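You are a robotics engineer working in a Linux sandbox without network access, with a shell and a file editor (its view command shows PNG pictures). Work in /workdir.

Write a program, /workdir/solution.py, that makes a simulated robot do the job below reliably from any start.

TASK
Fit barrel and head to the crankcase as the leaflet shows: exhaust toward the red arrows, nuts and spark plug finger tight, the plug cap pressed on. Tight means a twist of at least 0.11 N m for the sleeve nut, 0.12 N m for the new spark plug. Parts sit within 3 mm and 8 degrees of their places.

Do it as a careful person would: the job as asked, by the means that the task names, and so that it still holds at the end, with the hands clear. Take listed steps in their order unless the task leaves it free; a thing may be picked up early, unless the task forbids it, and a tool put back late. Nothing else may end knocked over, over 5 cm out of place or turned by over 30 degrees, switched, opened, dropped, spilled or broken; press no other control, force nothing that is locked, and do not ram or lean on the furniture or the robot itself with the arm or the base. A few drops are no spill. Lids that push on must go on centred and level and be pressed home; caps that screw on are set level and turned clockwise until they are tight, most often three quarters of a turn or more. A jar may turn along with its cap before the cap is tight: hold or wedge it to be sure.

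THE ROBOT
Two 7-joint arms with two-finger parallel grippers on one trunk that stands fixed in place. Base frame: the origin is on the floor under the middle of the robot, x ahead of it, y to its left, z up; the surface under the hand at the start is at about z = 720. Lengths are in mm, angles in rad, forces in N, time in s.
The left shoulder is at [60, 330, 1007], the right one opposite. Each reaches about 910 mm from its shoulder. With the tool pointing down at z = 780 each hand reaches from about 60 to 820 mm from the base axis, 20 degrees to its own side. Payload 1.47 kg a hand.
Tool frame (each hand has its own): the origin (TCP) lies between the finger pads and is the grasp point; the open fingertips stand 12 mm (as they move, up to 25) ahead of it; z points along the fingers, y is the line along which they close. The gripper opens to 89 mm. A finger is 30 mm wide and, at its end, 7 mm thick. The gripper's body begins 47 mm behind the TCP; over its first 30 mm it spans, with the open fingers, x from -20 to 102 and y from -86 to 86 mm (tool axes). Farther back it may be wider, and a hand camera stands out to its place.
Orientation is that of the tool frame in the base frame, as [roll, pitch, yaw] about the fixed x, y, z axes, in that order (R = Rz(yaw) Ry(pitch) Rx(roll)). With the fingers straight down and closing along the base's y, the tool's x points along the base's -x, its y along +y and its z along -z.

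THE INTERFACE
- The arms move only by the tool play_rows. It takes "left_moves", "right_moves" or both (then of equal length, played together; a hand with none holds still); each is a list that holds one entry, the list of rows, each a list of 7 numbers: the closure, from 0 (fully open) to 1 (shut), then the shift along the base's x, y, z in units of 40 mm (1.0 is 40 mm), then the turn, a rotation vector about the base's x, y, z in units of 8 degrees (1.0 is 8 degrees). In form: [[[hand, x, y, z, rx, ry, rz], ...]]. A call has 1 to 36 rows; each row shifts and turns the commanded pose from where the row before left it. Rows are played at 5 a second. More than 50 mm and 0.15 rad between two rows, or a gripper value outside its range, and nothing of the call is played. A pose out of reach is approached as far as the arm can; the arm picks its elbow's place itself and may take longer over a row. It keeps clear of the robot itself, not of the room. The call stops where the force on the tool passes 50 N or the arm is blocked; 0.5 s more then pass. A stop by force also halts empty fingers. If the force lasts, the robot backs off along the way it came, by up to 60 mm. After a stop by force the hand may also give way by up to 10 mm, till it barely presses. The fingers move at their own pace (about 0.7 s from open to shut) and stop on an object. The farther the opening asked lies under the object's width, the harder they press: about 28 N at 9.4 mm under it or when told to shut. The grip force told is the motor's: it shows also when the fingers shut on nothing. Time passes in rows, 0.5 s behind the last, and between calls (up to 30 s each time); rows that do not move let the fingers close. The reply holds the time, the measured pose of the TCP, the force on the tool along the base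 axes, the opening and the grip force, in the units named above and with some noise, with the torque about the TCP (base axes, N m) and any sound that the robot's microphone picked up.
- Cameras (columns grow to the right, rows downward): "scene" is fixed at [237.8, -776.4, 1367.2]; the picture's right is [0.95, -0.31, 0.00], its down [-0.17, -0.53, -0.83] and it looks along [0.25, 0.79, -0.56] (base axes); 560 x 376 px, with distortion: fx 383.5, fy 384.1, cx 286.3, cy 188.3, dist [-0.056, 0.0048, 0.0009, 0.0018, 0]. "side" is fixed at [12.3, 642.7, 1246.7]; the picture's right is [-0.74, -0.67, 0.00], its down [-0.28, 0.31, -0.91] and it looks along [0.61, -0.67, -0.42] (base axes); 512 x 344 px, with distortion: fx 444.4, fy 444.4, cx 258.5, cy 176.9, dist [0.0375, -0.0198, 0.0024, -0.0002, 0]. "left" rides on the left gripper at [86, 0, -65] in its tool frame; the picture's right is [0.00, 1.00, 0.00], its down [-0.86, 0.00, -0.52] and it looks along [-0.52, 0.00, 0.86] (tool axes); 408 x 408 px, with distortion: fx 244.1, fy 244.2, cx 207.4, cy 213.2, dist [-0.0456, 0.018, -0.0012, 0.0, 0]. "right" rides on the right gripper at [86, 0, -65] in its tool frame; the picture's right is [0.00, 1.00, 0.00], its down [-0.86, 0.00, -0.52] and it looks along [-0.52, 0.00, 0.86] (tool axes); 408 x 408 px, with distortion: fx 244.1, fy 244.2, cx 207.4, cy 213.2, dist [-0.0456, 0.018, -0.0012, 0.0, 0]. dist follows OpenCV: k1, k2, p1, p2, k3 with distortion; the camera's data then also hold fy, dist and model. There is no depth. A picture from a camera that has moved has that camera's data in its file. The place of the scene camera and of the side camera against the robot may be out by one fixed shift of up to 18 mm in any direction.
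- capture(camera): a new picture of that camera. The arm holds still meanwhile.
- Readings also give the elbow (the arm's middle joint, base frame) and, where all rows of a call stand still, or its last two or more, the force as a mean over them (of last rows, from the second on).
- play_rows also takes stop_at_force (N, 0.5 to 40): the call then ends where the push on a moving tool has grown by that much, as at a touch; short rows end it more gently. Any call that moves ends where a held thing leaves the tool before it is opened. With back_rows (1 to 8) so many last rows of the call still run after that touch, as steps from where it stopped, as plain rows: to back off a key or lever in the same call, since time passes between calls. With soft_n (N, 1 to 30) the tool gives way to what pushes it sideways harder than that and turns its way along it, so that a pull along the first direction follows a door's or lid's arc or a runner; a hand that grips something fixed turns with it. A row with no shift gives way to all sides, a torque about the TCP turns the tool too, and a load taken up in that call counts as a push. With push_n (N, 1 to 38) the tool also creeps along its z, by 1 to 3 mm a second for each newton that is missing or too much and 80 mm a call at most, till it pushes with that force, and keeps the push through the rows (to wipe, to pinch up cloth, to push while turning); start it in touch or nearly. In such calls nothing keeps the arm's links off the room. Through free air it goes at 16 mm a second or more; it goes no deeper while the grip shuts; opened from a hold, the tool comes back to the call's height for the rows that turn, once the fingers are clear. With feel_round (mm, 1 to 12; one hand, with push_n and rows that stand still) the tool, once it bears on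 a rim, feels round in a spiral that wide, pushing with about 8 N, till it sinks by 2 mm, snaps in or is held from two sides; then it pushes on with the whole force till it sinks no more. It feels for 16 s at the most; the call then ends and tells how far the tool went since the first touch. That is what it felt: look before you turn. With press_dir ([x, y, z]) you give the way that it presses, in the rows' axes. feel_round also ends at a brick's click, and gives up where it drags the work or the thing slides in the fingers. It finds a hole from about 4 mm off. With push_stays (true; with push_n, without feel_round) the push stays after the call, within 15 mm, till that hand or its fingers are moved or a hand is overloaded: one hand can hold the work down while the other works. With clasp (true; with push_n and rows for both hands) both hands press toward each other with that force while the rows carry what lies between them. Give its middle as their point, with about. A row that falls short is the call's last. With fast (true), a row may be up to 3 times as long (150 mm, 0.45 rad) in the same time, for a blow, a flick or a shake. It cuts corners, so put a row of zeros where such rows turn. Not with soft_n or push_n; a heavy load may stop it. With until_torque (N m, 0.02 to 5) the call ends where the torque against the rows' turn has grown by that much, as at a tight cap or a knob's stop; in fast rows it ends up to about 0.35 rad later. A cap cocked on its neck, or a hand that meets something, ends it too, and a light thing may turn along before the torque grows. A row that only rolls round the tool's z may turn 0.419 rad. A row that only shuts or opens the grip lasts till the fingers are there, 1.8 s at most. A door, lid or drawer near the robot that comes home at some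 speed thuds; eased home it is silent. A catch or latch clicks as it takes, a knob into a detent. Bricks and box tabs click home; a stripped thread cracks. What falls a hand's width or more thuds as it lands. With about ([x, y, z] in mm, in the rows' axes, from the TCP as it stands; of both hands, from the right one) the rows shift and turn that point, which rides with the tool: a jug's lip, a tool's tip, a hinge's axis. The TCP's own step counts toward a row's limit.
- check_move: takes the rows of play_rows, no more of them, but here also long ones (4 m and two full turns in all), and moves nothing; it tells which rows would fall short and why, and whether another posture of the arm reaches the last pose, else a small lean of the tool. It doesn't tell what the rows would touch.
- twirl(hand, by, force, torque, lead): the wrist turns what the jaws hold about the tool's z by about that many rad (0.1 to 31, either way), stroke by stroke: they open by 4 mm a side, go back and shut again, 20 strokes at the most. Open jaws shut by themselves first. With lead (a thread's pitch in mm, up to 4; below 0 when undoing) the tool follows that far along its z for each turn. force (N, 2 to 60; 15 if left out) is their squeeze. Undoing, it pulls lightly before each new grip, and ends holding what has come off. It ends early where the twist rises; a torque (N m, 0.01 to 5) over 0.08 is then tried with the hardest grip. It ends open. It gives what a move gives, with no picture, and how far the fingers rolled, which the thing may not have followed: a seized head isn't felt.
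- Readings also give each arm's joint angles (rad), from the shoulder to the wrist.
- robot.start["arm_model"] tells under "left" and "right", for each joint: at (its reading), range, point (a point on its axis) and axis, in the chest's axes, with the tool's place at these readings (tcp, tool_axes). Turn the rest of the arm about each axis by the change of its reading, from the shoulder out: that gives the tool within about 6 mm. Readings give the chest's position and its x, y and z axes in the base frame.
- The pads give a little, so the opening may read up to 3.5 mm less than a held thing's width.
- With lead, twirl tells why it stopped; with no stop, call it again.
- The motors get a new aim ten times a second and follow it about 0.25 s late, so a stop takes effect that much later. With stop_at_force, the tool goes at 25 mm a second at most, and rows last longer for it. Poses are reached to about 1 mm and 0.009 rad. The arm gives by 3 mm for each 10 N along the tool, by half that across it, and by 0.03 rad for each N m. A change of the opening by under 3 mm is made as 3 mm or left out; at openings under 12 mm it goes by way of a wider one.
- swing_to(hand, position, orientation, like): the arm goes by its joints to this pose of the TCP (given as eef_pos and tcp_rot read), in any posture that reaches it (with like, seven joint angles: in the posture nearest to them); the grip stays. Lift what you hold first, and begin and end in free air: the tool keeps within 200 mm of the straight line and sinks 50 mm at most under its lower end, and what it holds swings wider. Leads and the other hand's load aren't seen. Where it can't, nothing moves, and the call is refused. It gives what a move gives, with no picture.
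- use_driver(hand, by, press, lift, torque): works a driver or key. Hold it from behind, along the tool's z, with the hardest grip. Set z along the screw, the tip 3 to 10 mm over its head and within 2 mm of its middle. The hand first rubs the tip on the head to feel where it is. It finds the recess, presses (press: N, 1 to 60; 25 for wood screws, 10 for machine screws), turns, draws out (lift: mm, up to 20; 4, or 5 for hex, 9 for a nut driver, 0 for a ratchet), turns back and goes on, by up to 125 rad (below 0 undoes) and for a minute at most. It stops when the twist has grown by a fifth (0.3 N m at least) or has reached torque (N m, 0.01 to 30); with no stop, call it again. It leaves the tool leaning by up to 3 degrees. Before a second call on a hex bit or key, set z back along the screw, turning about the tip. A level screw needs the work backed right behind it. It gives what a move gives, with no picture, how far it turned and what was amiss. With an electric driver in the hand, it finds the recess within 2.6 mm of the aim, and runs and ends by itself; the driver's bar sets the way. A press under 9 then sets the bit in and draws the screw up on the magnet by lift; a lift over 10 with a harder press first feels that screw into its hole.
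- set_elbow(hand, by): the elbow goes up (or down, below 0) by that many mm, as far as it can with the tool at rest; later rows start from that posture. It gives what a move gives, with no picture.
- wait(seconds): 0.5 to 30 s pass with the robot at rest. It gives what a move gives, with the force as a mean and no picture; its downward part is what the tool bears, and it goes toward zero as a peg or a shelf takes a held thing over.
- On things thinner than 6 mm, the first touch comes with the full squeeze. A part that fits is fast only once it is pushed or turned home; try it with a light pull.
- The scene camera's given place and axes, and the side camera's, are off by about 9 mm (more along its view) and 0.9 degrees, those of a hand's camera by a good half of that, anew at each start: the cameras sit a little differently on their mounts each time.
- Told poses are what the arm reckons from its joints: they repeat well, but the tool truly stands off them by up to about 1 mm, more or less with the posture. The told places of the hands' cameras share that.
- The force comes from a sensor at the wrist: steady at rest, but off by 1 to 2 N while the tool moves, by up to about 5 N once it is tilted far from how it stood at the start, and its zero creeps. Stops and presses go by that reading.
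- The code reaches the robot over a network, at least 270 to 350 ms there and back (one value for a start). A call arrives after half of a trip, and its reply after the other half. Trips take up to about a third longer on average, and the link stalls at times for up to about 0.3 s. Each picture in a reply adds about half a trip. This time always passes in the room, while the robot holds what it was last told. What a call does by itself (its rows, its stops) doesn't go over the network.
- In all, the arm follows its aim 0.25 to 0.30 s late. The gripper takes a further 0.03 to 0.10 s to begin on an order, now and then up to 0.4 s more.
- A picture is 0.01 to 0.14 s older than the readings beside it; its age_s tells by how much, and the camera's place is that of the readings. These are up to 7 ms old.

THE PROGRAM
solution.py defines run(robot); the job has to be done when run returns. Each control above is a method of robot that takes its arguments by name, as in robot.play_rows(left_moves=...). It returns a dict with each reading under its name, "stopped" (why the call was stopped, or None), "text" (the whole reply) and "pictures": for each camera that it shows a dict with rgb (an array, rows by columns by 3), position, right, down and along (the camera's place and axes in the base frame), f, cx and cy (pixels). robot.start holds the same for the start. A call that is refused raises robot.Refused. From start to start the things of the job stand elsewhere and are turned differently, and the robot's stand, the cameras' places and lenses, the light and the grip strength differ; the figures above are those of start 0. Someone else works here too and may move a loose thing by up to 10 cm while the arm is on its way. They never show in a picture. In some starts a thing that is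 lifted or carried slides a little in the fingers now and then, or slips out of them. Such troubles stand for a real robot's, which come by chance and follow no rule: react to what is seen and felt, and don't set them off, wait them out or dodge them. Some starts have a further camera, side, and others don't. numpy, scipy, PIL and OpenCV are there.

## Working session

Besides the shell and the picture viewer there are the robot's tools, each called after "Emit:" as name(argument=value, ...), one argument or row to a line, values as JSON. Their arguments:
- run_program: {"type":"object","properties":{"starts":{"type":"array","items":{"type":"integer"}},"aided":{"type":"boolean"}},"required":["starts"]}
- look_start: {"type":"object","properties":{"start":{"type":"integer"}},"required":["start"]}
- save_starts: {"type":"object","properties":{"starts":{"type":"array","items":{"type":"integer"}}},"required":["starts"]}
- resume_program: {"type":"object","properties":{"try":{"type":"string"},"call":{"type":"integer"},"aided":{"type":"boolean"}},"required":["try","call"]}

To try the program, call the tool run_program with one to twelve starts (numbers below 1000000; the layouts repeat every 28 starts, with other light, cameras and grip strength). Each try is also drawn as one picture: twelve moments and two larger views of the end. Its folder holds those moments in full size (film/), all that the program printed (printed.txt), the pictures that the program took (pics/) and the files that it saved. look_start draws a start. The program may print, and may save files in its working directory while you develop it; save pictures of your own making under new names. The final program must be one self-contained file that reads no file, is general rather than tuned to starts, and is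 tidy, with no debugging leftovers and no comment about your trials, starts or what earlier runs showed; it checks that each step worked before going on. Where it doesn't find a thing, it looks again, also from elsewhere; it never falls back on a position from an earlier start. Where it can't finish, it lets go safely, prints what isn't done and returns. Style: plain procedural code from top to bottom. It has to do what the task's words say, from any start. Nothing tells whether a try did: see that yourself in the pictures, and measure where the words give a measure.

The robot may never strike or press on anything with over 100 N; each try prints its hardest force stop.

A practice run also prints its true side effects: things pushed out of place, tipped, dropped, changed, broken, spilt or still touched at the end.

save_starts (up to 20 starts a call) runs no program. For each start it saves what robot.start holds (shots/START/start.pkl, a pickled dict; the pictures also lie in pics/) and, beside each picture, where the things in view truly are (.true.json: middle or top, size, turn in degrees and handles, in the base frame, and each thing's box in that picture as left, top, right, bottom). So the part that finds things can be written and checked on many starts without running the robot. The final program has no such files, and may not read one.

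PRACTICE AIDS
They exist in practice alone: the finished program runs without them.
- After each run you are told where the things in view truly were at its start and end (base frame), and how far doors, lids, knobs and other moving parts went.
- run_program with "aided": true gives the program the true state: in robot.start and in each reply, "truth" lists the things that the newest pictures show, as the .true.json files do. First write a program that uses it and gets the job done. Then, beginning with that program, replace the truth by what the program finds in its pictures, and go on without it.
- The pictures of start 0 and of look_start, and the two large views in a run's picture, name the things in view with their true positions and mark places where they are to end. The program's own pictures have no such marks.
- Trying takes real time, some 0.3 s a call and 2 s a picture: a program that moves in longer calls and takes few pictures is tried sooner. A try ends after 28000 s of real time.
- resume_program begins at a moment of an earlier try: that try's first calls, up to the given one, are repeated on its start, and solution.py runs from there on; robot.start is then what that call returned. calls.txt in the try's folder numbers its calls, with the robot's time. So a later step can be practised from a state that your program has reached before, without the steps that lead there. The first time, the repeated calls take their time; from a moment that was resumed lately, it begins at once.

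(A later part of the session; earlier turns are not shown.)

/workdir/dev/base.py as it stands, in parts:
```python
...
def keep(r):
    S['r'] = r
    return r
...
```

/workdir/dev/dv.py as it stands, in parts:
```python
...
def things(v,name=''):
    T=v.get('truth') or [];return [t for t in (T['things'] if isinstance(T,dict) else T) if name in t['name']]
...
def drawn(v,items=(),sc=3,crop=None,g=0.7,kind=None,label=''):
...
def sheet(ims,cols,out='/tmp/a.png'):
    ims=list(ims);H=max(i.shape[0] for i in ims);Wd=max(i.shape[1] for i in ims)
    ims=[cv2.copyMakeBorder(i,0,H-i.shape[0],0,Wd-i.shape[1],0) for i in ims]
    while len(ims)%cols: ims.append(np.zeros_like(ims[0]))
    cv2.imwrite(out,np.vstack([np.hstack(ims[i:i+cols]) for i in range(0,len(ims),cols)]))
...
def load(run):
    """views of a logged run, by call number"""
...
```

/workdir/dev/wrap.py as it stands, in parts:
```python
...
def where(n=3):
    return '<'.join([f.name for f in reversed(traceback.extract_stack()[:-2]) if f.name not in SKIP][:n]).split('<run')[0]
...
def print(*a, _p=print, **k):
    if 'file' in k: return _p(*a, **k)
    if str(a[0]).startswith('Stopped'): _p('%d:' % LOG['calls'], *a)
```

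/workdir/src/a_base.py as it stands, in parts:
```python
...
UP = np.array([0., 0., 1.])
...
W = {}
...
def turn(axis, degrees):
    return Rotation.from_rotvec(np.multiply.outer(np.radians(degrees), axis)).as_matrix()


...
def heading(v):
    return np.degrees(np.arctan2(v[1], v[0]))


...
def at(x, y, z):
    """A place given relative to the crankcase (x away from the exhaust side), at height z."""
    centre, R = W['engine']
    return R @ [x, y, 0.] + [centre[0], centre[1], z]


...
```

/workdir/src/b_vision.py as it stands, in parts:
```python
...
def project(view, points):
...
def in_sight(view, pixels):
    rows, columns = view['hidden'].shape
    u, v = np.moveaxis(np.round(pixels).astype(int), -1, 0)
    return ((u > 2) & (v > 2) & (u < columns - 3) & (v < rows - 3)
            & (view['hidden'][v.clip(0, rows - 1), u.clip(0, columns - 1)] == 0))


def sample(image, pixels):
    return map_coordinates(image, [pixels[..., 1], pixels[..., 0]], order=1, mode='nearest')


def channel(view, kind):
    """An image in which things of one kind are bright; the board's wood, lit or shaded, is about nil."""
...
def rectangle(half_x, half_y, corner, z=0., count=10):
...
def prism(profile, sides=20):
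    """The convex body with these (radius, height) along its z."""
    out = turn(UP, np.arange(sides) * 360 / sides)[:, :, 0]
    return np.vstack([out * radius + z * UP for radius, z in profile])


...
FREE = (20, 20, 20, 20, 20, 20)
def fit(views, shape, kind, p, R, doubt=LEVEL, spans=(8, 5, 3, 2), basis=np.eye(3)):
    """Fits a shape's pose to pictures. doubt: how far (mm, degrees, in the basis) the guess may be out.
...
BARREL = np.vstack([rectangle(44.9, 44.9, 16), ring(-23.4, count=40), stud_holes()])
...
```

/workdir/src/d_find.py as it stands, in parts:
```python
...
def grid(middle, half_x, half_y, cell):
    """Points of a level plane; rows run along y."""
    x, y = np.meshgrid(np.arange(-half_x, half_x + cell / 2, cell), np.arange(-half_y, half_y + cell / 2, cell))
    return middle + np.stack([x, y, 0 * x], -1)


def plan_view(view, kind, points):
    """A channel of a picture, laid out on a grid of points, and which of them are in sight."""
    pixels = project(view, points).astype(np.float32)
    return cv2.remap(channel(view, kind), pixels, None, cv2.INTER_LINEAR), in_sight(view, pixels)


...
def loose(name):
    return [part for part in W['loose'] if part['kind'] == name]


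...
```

View /tmp/a.png

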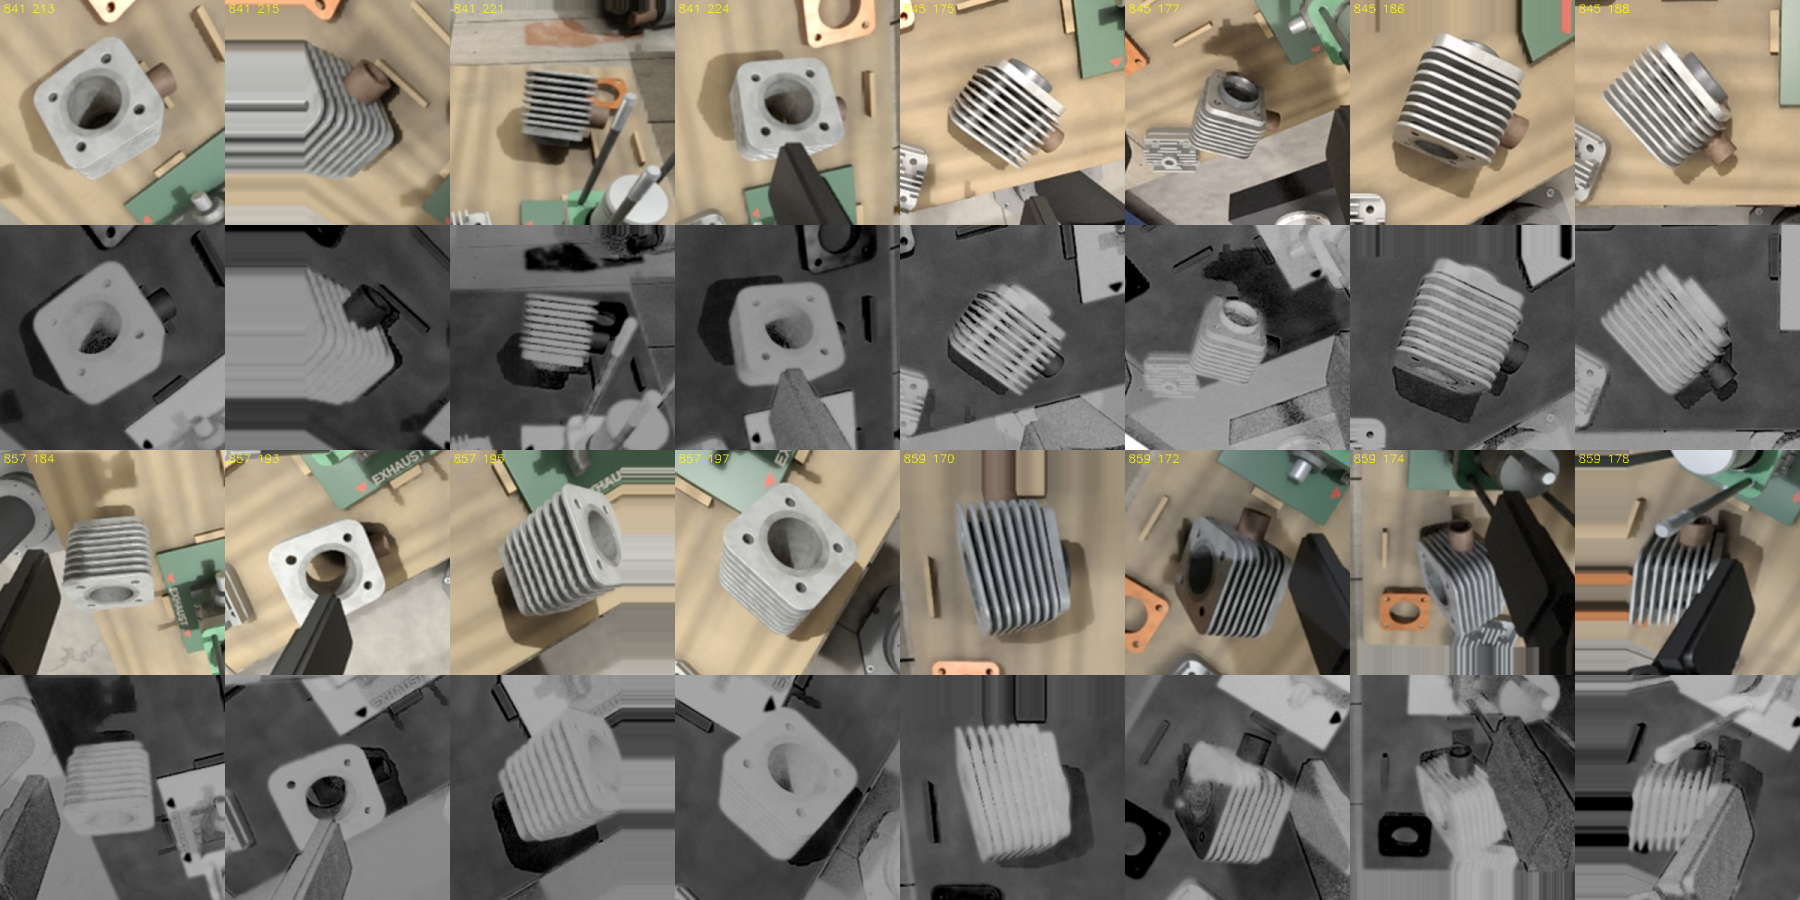

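```bash
cd /workdir; cat dev/sub.py; cat > /tmp/tb.py <<'E'
def channel2(view):
    view['bare'] = cv2.morphologyEx(120 * channel(view, 'steel') / (channel(view, 'grey') + 10), cv2.MORPH_CLOSE, np.ones((5, 5)))
BARREL_BODY = [np.vstack([rectangle(45, 45, 16, z, 2)[:, :3] for z in (0, -60)] + [rectangle(40, 40, 12, -72, 2)[:, :3]]),
               prism([(26.8, -72), (26.8, -83)])]

def tipped_barrel(views):
    """A list of the barrel that leans or lies on the board, if it does; its +x is the side that has risen."""
    points = at(0, 0, 778) + grid(np.array([-30., 0, 0]), 160, 380, 5).reshape(-1, 3) @ W['engine'][1].T
    points = points[np.linalg.norm((points - at(0, 0, 0))[:, :2], axis=1) > 95]
    inside = []
    for view in views:
        pixels = project(view, points)
        depth = cv2.distanceTransform(np.uint8((channel(view, 'bare') > 25) | view['hidden']), cv2.DIST_L2, 3)
        size = sample(depth, pixels) * np.linalg.norm(points - view['place'], axis=1) / view['K'][0, 0]
        inside.append(np.where(in_sight(view, pixels), np.minimum(size, 45) - 25, 0))
    support = np.sum(np.minimum(inside, 4 * np.array(inside)), 0)
    middle = points[support.argmax()]
    print('support', support.max(), middle)
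    views = [view for view in views if in_sight(view, project(view, middle))]
    views = sorted(views, key=lambda view: np.linalg.norm(view['place'] - middle))[:4]
    fits = []
    for lean in (38, 69, 90):
        for yaw in range(0, 360, 30):
            R = turn(UP, yaw) @ turn([0, -1, 0], lean)
            fits.append(fit(views, BARREL_BODY, 'bare', middle + 38 * R[:, 2], R, (15, 15, 5, 10, 10, 15), (16, 9, 5, 3, 2)))
    return views, sorted(fits, key=lambda each: -each[2])
E
cat > /tmp/q.py <<'E'
exec(open('/workdir/dev/dv.py').read()); exec(open('/tmp/tb.py').read())
ims=[]
for s in (841,845,857,859):
    V=load('041_start%d'%s); ks=[k for k in sorted(V) if 'survey' in V[k]['where']][-12:]
    t=[t for k in ks for t in things(V[k],'barrel')][-1]
    for k in ks: channel2(V[k])
    t0=time.time(); vs,F=tipped_barrel([V[k] for k in ks]); print(s,t['centre'],t['tilt'],time.time()-t0)
    for p,R,sc in F[:7]: print('  ',p-41*R[:,2],'lean %.0f az %.0f'%(np.degrees(np.arccos(R[2,2])),heading(R[:,2])),R[2,:2],'%.2f'%sc)
    p,R,_=F[0]
    for v in vs: ims.append(drawn(v,[(BARREL_BODY,p,R),(BARREL,p,R)],sc=2,crop=(100,*project(v,p-40*R[:,2]))))
sheet(ims,4)
E
python /tmp/q.py
```

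```text
A,B,C,D,H,Y=['/workdir/src/%s.py'%n for n in ('a_base','b_vision','c_plan','d_find','e_hand','y_main')]
def sub(f,a,b,n=1):
    s=open(f).read(); assert s.count(a)>=1,(f,a); assert n==0 or s.count(a)==n,(s.count(a),a); open(f,'w').write(s.replace(a,b))
def func(f,name,new):
    import re
    s=open(f).read(); i=s.index('\ndef %s('%name)+1; m=re.search(r'\n\n\n(?=\S)',s[i:]); j=i+m.start() if m else len(s.rstrip('\n'))
    open(f,'w').write(s[:i]+new.strip('\n')+s[j:])
support -12.460053006159495 [357.41 575.46 778.  ]
841 [378.0, 532.0, 781.0] 39 2.6938118934631348
   [368.03 547.46 771.11] lean 54 az 80 [0.8  0.05] 0.24
   [370.   556.08 771.08] lean 36 az -101 [ 0.59 -0.01] 0.23
   [368.54 550.26 777.87] lean 98 az 79 [0.99 0.07] 0.21
   [368.75 552.16 778.61] lean 62 az -106 [ 0.88 -0.09] 0.20
   [372.75 567.96 778.98] lean 96 az 165 [ 0.99 -0.11] 0.17
   [370.67 573.12 770.38] lean 66 az -96 [0.91 0.03] 0.16
   [370.26 567.34 775.7 ] lean 71 az -97 [0.95 0.02] 0.16
support 99.5877917302423 [468.52 269.69 778.  ]
845 [459.0, 259.0, 777.0] 90 2.869033098220825
   [467.58 266.85 776.64] lean 89 az 129 [1.   0.01] 0.51
   [467.84 266.47 777.04] lean 90 az 129 [1. 0.] 0.48
   [467.91 266.45 777.23] lean 90 az 129 [1. 0.] 0.47
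   [465.49 269.4  764.51] lean 1 az -65 [0.   0.02] 0.33
   [466.08 270.31 774.1 ] lean 90 az -137 [1.   0.04] 0.28
   [466.91 270.56 775.87] lean 90 az -135 [1.   0.01] 0.28
   [466.08 266.05 781.46] lean 84 az 36 [ 0.99 -0.08] 0.28
support 45.34836775758598 [563.21 279.69 778.  ]
857 [521.0, 86.0, 775.0] 32 2.565200090408325
   [558.73 289.65 729.71] lean 85 az -20 [0.99 0.1 ] 0.38
   [554.17 290.7  727.25] lean 100 az -19 [0.98 0.09] 0.35
   [562.05 289.35 735.17] lean 80 az -110 [0.98 0.05] 0.34
   [562.33 288.12 734.31] lean 84 az 161 [0.99 0.04] 0.32
   [563.22 291.11 741.25] lean 91 az -111 [1.   0.06] 0.29
   [559.31 288.51 755.18] lean 13 az -147 [0.13 0.17] 0.28
   [559.23 279.84 774.3 ] lean 66 az 70 [ 0.92 -0.  ] 0.28
support 58.26727761386108 [441.99 385.91 778.  ]
859 [497.0, 196.0, 782.0] 69 2.6681315898895264
   [437.45 395.04 758.07] lean 53 az -98 [0.8  0.04] 0.28
   [437.38 395.05 758.  ] lean 53 az -97 [0.79 0.04] 0.27
   [437.46 394.94 758.3 ] lean 52 az -98 [0.79 0.04] 0.27
   [435.63 384.76 757.65] lean 24 az 76 [ 0.4  -0.03] 0.26
   [438.53 382.74 757.65] lean 17 az 35 [0.22 0.2 ] 0.26
   [435.37 384.98 756.84] lean 24 az 80 [ 0.41 -0.01] 0.25
   [440.39 394.1  760.44] lean 54 az -89 [0.78 0.21] 0.25
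```

View /tmp/a.png

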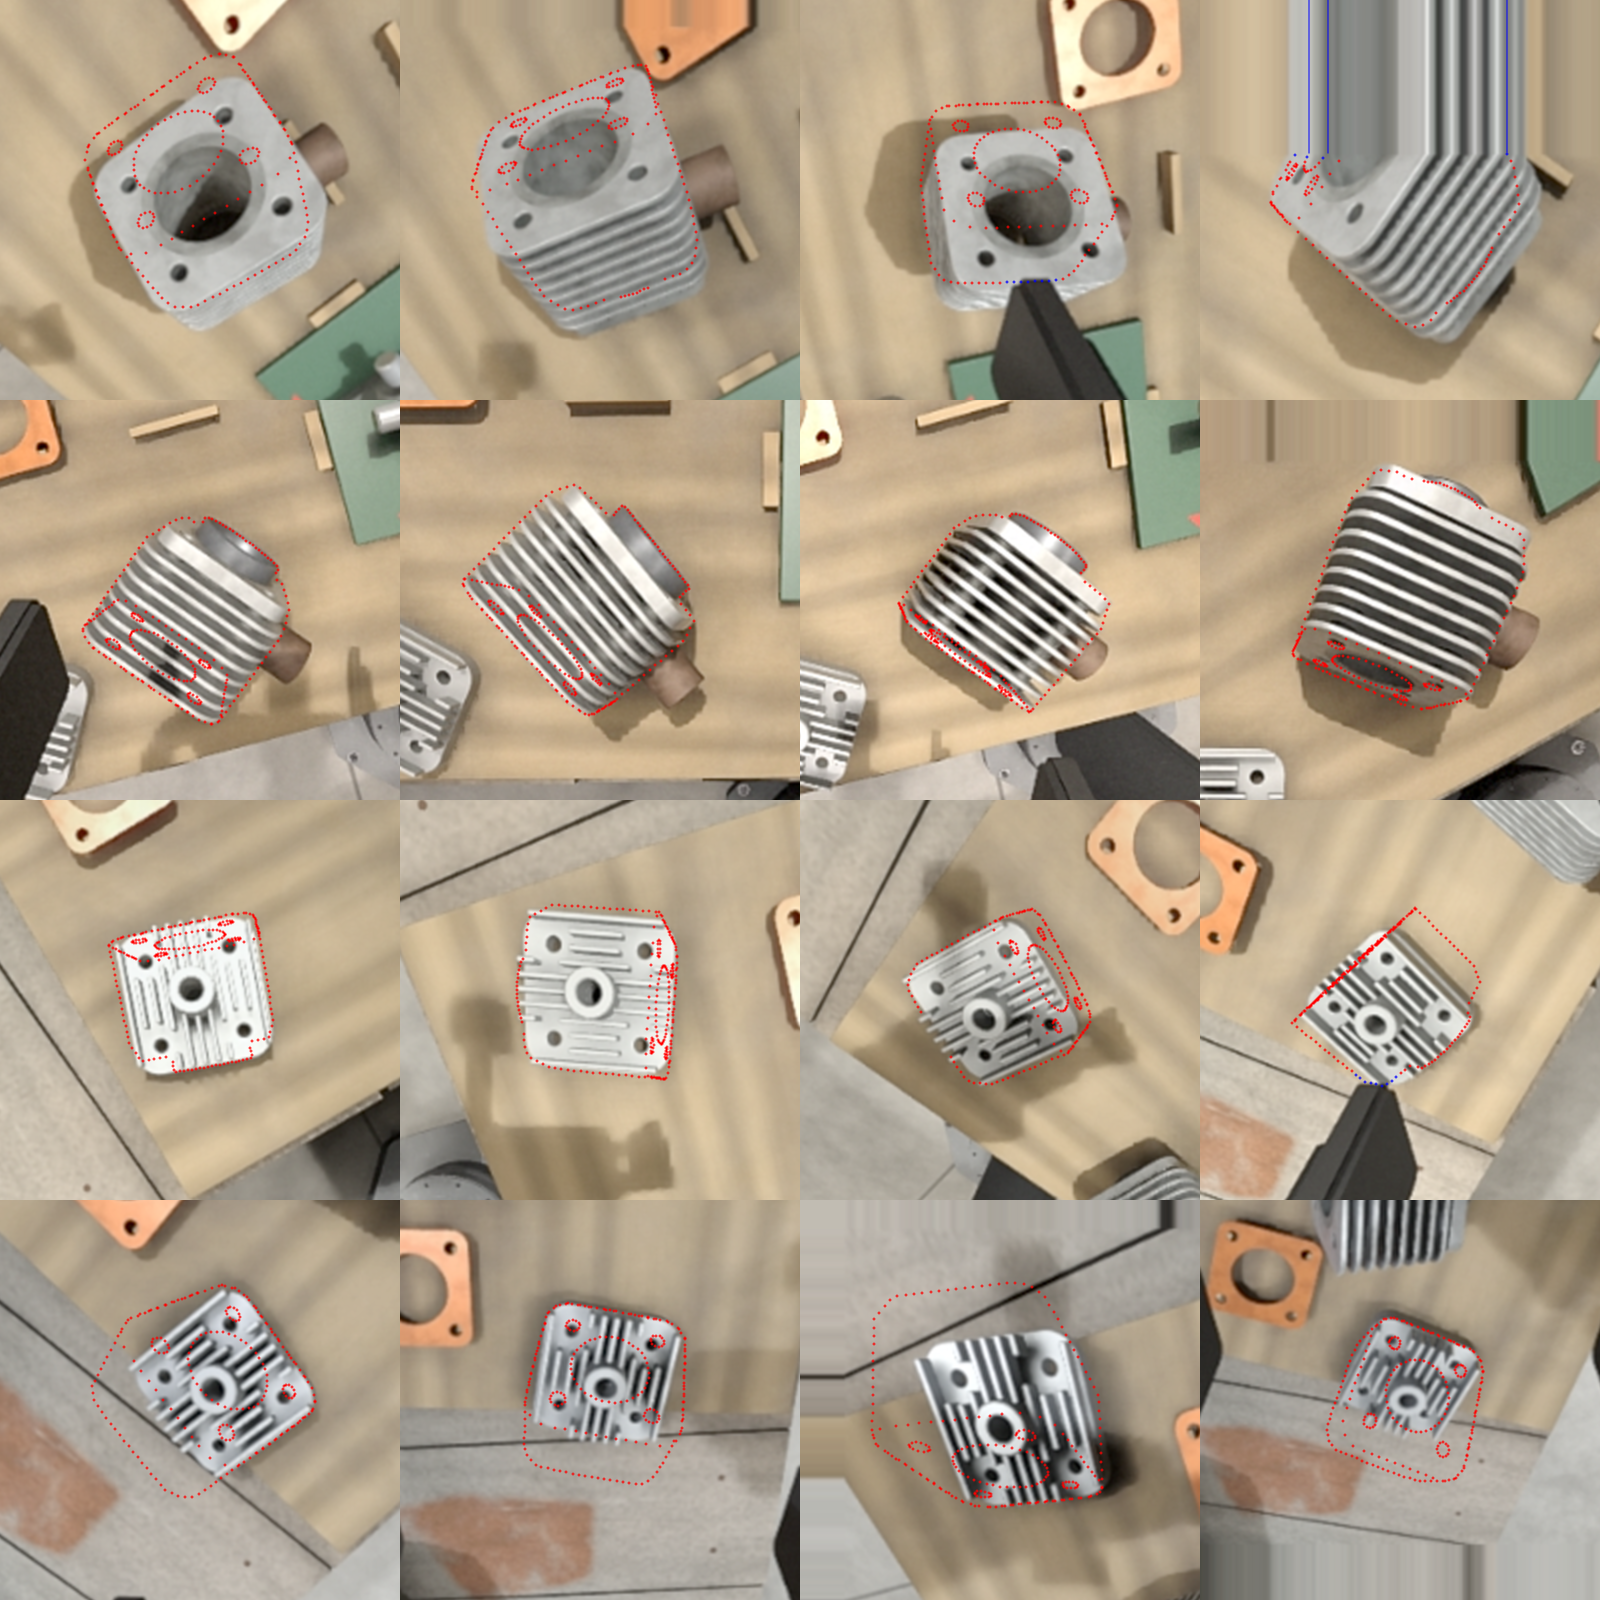

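```bash
cd /workdir; cat > /tmp/tb.py <<'E'
def channel2(view):
    view['bare'] = cv2.morphologyEx(120 * channel(view, 'steel') / (channel(view, 'grey') + 10), cv2.MORPH_CLOSE, np.ones((5, 5)))
def body(fl=42,fc=12,zf=-58,zb=-72):
    return [np.vstack([rectangle(45, 45, 16, z, 2)[:, :3] for z in (0, zf)] + [rectangle(fl, fl, fc, zb, 2)[:, :3]]),
               prism([(26.8, zb), (26.8, -83)])]
BARREL_BODY=body()
def tipped_barrel(views):
    """A list of the barrel that leans or lies on the board, if it does; its +x is the side that has risen."""
    points, grey, shown = grid(at(-30, 0, 778), 200, 400, 4), 0, 0
    for view in views:
        image, sight = plan_view(view, 'bare', points)
        grey, shown = grey + sight * (image > 25), shown + sight
    support = cv2.GaussianBlur((grey / (shown + 0.5)) ** 2, None, 6) * (np.abs((points - at(-30, 0, 0)) @ W['engine'][1]) < [150, 375, 1000]).all(2)
    for middle, room in [(at(0, 0, 0), 110)] + [(part['p'], 75) for part in loose('head')]:
        support *= np.linalg.norm((points - middle)[..., :2], axis=2) > room
    middle = points.reshape(-1, 3)[support.argmax()]
    global SUP; SUP=support
    print('support', support.max(), middle)
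    views = [view for view in views if in_sight(view, project(view, middle))]
    views = sorted(views, key=lambda view: np.linalg.norm(view['place'] - middle))[:4]
    fits = []
    for lean in (38, 69, 90):
        for yaw in range(0, 360, 30):
            R = turn(UP, yaw) @ turn([0, -1, 0], lean)
            fits.append(fit(views, BARREL_BODY, 'bare', middle + 38 * R[:, 2], R, (15, 15, 5, 10, 10, 15), (16, 9, 5, 3, 2)))
    return views, sorted(fits, key=lambda each: -each[2])
E
cat > /tmp/q.py <<'E'
exec(open('/workdir/dev/dv.py').read()); exec(open('/tmp/tb.py').read())
ims=[];keep={}
for s in (841,845,857,859):
    V=load('041_start%d'%s); ks=[k for k in sorted(V) if 'survey' in V[k]['where']][-12:]
    W['loose']=V[ks[-1]]['loose']
    t=[t for k in ks for t in things(V[k],'barrel')][-1]
    for k in ks: channel2(V[k])
    t0=time.time(); vs,F=tipped_barrel([V[k] for k in ks]); print(s,t['centre'],t['tilt'],time.time()-t0)
    for p,R,sc in F[:6]: print('  ',p-41*R[:,2],'lean %.0f az %.0f'%(np.degrees(np.arccos(R[2,2])),heading(R[:,2])),R[2,:2],'%.2f'%sc)
    p,R,_=F[0];keep[s]=(vs,p,R)
    for v in vs: ims.append(drawn(v,[(BARREL_BODY,p,R),(BARREL,p,R)],sc=1.5,crop=(100,*project(v,p-40*R[:,2]))))
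    ims.append(cv2.resize(cv2.cvtColor(np.uint8(255*SUP),cv2.COLOR_GRAY2BGR),(150,300)))
sheet(ims,5)
for fl,fc,zf,zb in [(40,12,-58,-72),(42,12,-58,-72),(42,14,-58,-72),(44,14,-58,-72),(42,12,-62,-72),(42,12,-55,-72),(42,12,-58,-74),(42,12,-58,-70)]:
    print(fl,fc,zf,zb,[round(fit(vs,body(fl,fc,zf,zb),'bare',p,R,FREE,(5,3,2,2))[2],2) for vs,p,R in keep.values()])
E
python /tmp/q.py
```

```text
support 0.6185559038448211 [363.17 529.47 778.  ]
841 [378.0, 532.0, 781.0] 39 2.749570608139038
   [365.56 535.1  782.5 ] lean 39 az 80 [ 0.62 -0.  ] 0.74
   [365.56 535.1  782.5 ] lean 39 az 80 [ 0.62 -0.  ] 0.73
   [365.56 535.14 782.49] lean 39 az 80 [ 0.63 -0.  ] 0.72
   [367.33 543.64 782.8 ] lean 41 az -100 [ 0.66 -0.  ] 0.49
   [366.3  534.6  781.55] lean 46 az 83 [0.72 0.07] 0.45
   [368.2  543.57 783.01] lean 41 az -104 [ 0.66 -0.05] 0.42
support 0.7483680281753146 [465.75 270.74 778.  ]
845 [459.0, 259.0, 777.0] 90 2.8275208473205566
   [467.25 266.22 776.85] lean 90 az 130 [ 1.   -0.04] 0.50
   [467.19 266.18 776.86] lean 90 az 130 [ 1.   -0.04] 0.50
   [467.39 266.8  776.63] lean 89 az 129 [1. 0.] 0.49
   [460.64 274.2  765.96] lean 15 az -50 [0.26 0.  ] 0.29
   [465.99 270.53 773.91] lean 90 az -137 [1.   0.05] 0.28
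   [466.71 270.4  775.05] lean 90 az -135 [1.   0.03] 0.27
support 0.6494908261008516 [525.22  78.69 778.  ]
857 [521.0, 86.0, 775.0] 32 2.763231039047241
   [523.33  94.24 780.04] lean 30 az -95 [0.5  0.05] 0.52
   [523.34  94.24 780.03] lean 30 az -96 [0.5  0.05] 0.52
   [520.61  85.84 779.87] lean 50 az 76 [ 0.77 -0.03] 0.42
   [520.58  86.1  779.45] lean 52 az 76 [ 0.78 -0.03] 0.40
   [520.91  84.81 779.46] lean 47 az 77 [ 0.73 -0.03] 0.39
   [521.15  86.55 783.24] lean 60 az 77 [ 0.87 -0.03] 0.38
support 0.6975467024930979 [493.89 209.91 778.  ]
859 [497.0, 196.0, 782.0] 69 2.851515531539917
   [494.09 209.56 779.8 ] lean 69 az 12 [ 0.94 -0.01] 0.53
   [494.05 209.54 779.89] lean 69 az 12 [ 0.94 -0.01] 0.52
   [494.68 208.49 782.86] lean 77 az 16 [0.97 0.01] 0.32
   [497.47 211.96 767.02] lean 16 az -166 [0.28 0.01] 0.29
   [497.04 210.31 773.66] lean 92 az 103 [0.97 0.23] 0.28
   [497.81 208.21 786.58] lean 54 az 4 [ 0.81 -0.1 ] 0.28
40 12 -58 -72 [np.float64(0.84), np.float64(0.52), np.float64(0.54), np.float64(0.55)]
42 12 -58 -72 [np.float64(0.74), np.float64(0.51), np.float64(0.51), np.float64(0.52)]
42 14 -58 -72 [np.float64(0.74), np.float64(0.51), np.float64(0.51), np.float64(0.53)]
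44 14 -58 -72 [np.float64(0.66), np.float64(0.5), np.float64(0.49), np.float64(0.5)]
42 12 -62 -72 [np.float64(0.72), np.float64(0.5), np.float64(0.53), np.float64(0.51)]
42 12 -55 -72 [np.float64(0.7), np.float64(0.51), np.float64(0.48), np.float64(0.53)]
42 12 -58 -74 [np.float64(0.72), np.float64(0.52), np.float64(0.48), np.float64(0.49)]
42 12 -58 -70 [np.float64(0.8), np.float64(0.45), np.float64(0.55), np.float64(0.48)]
```

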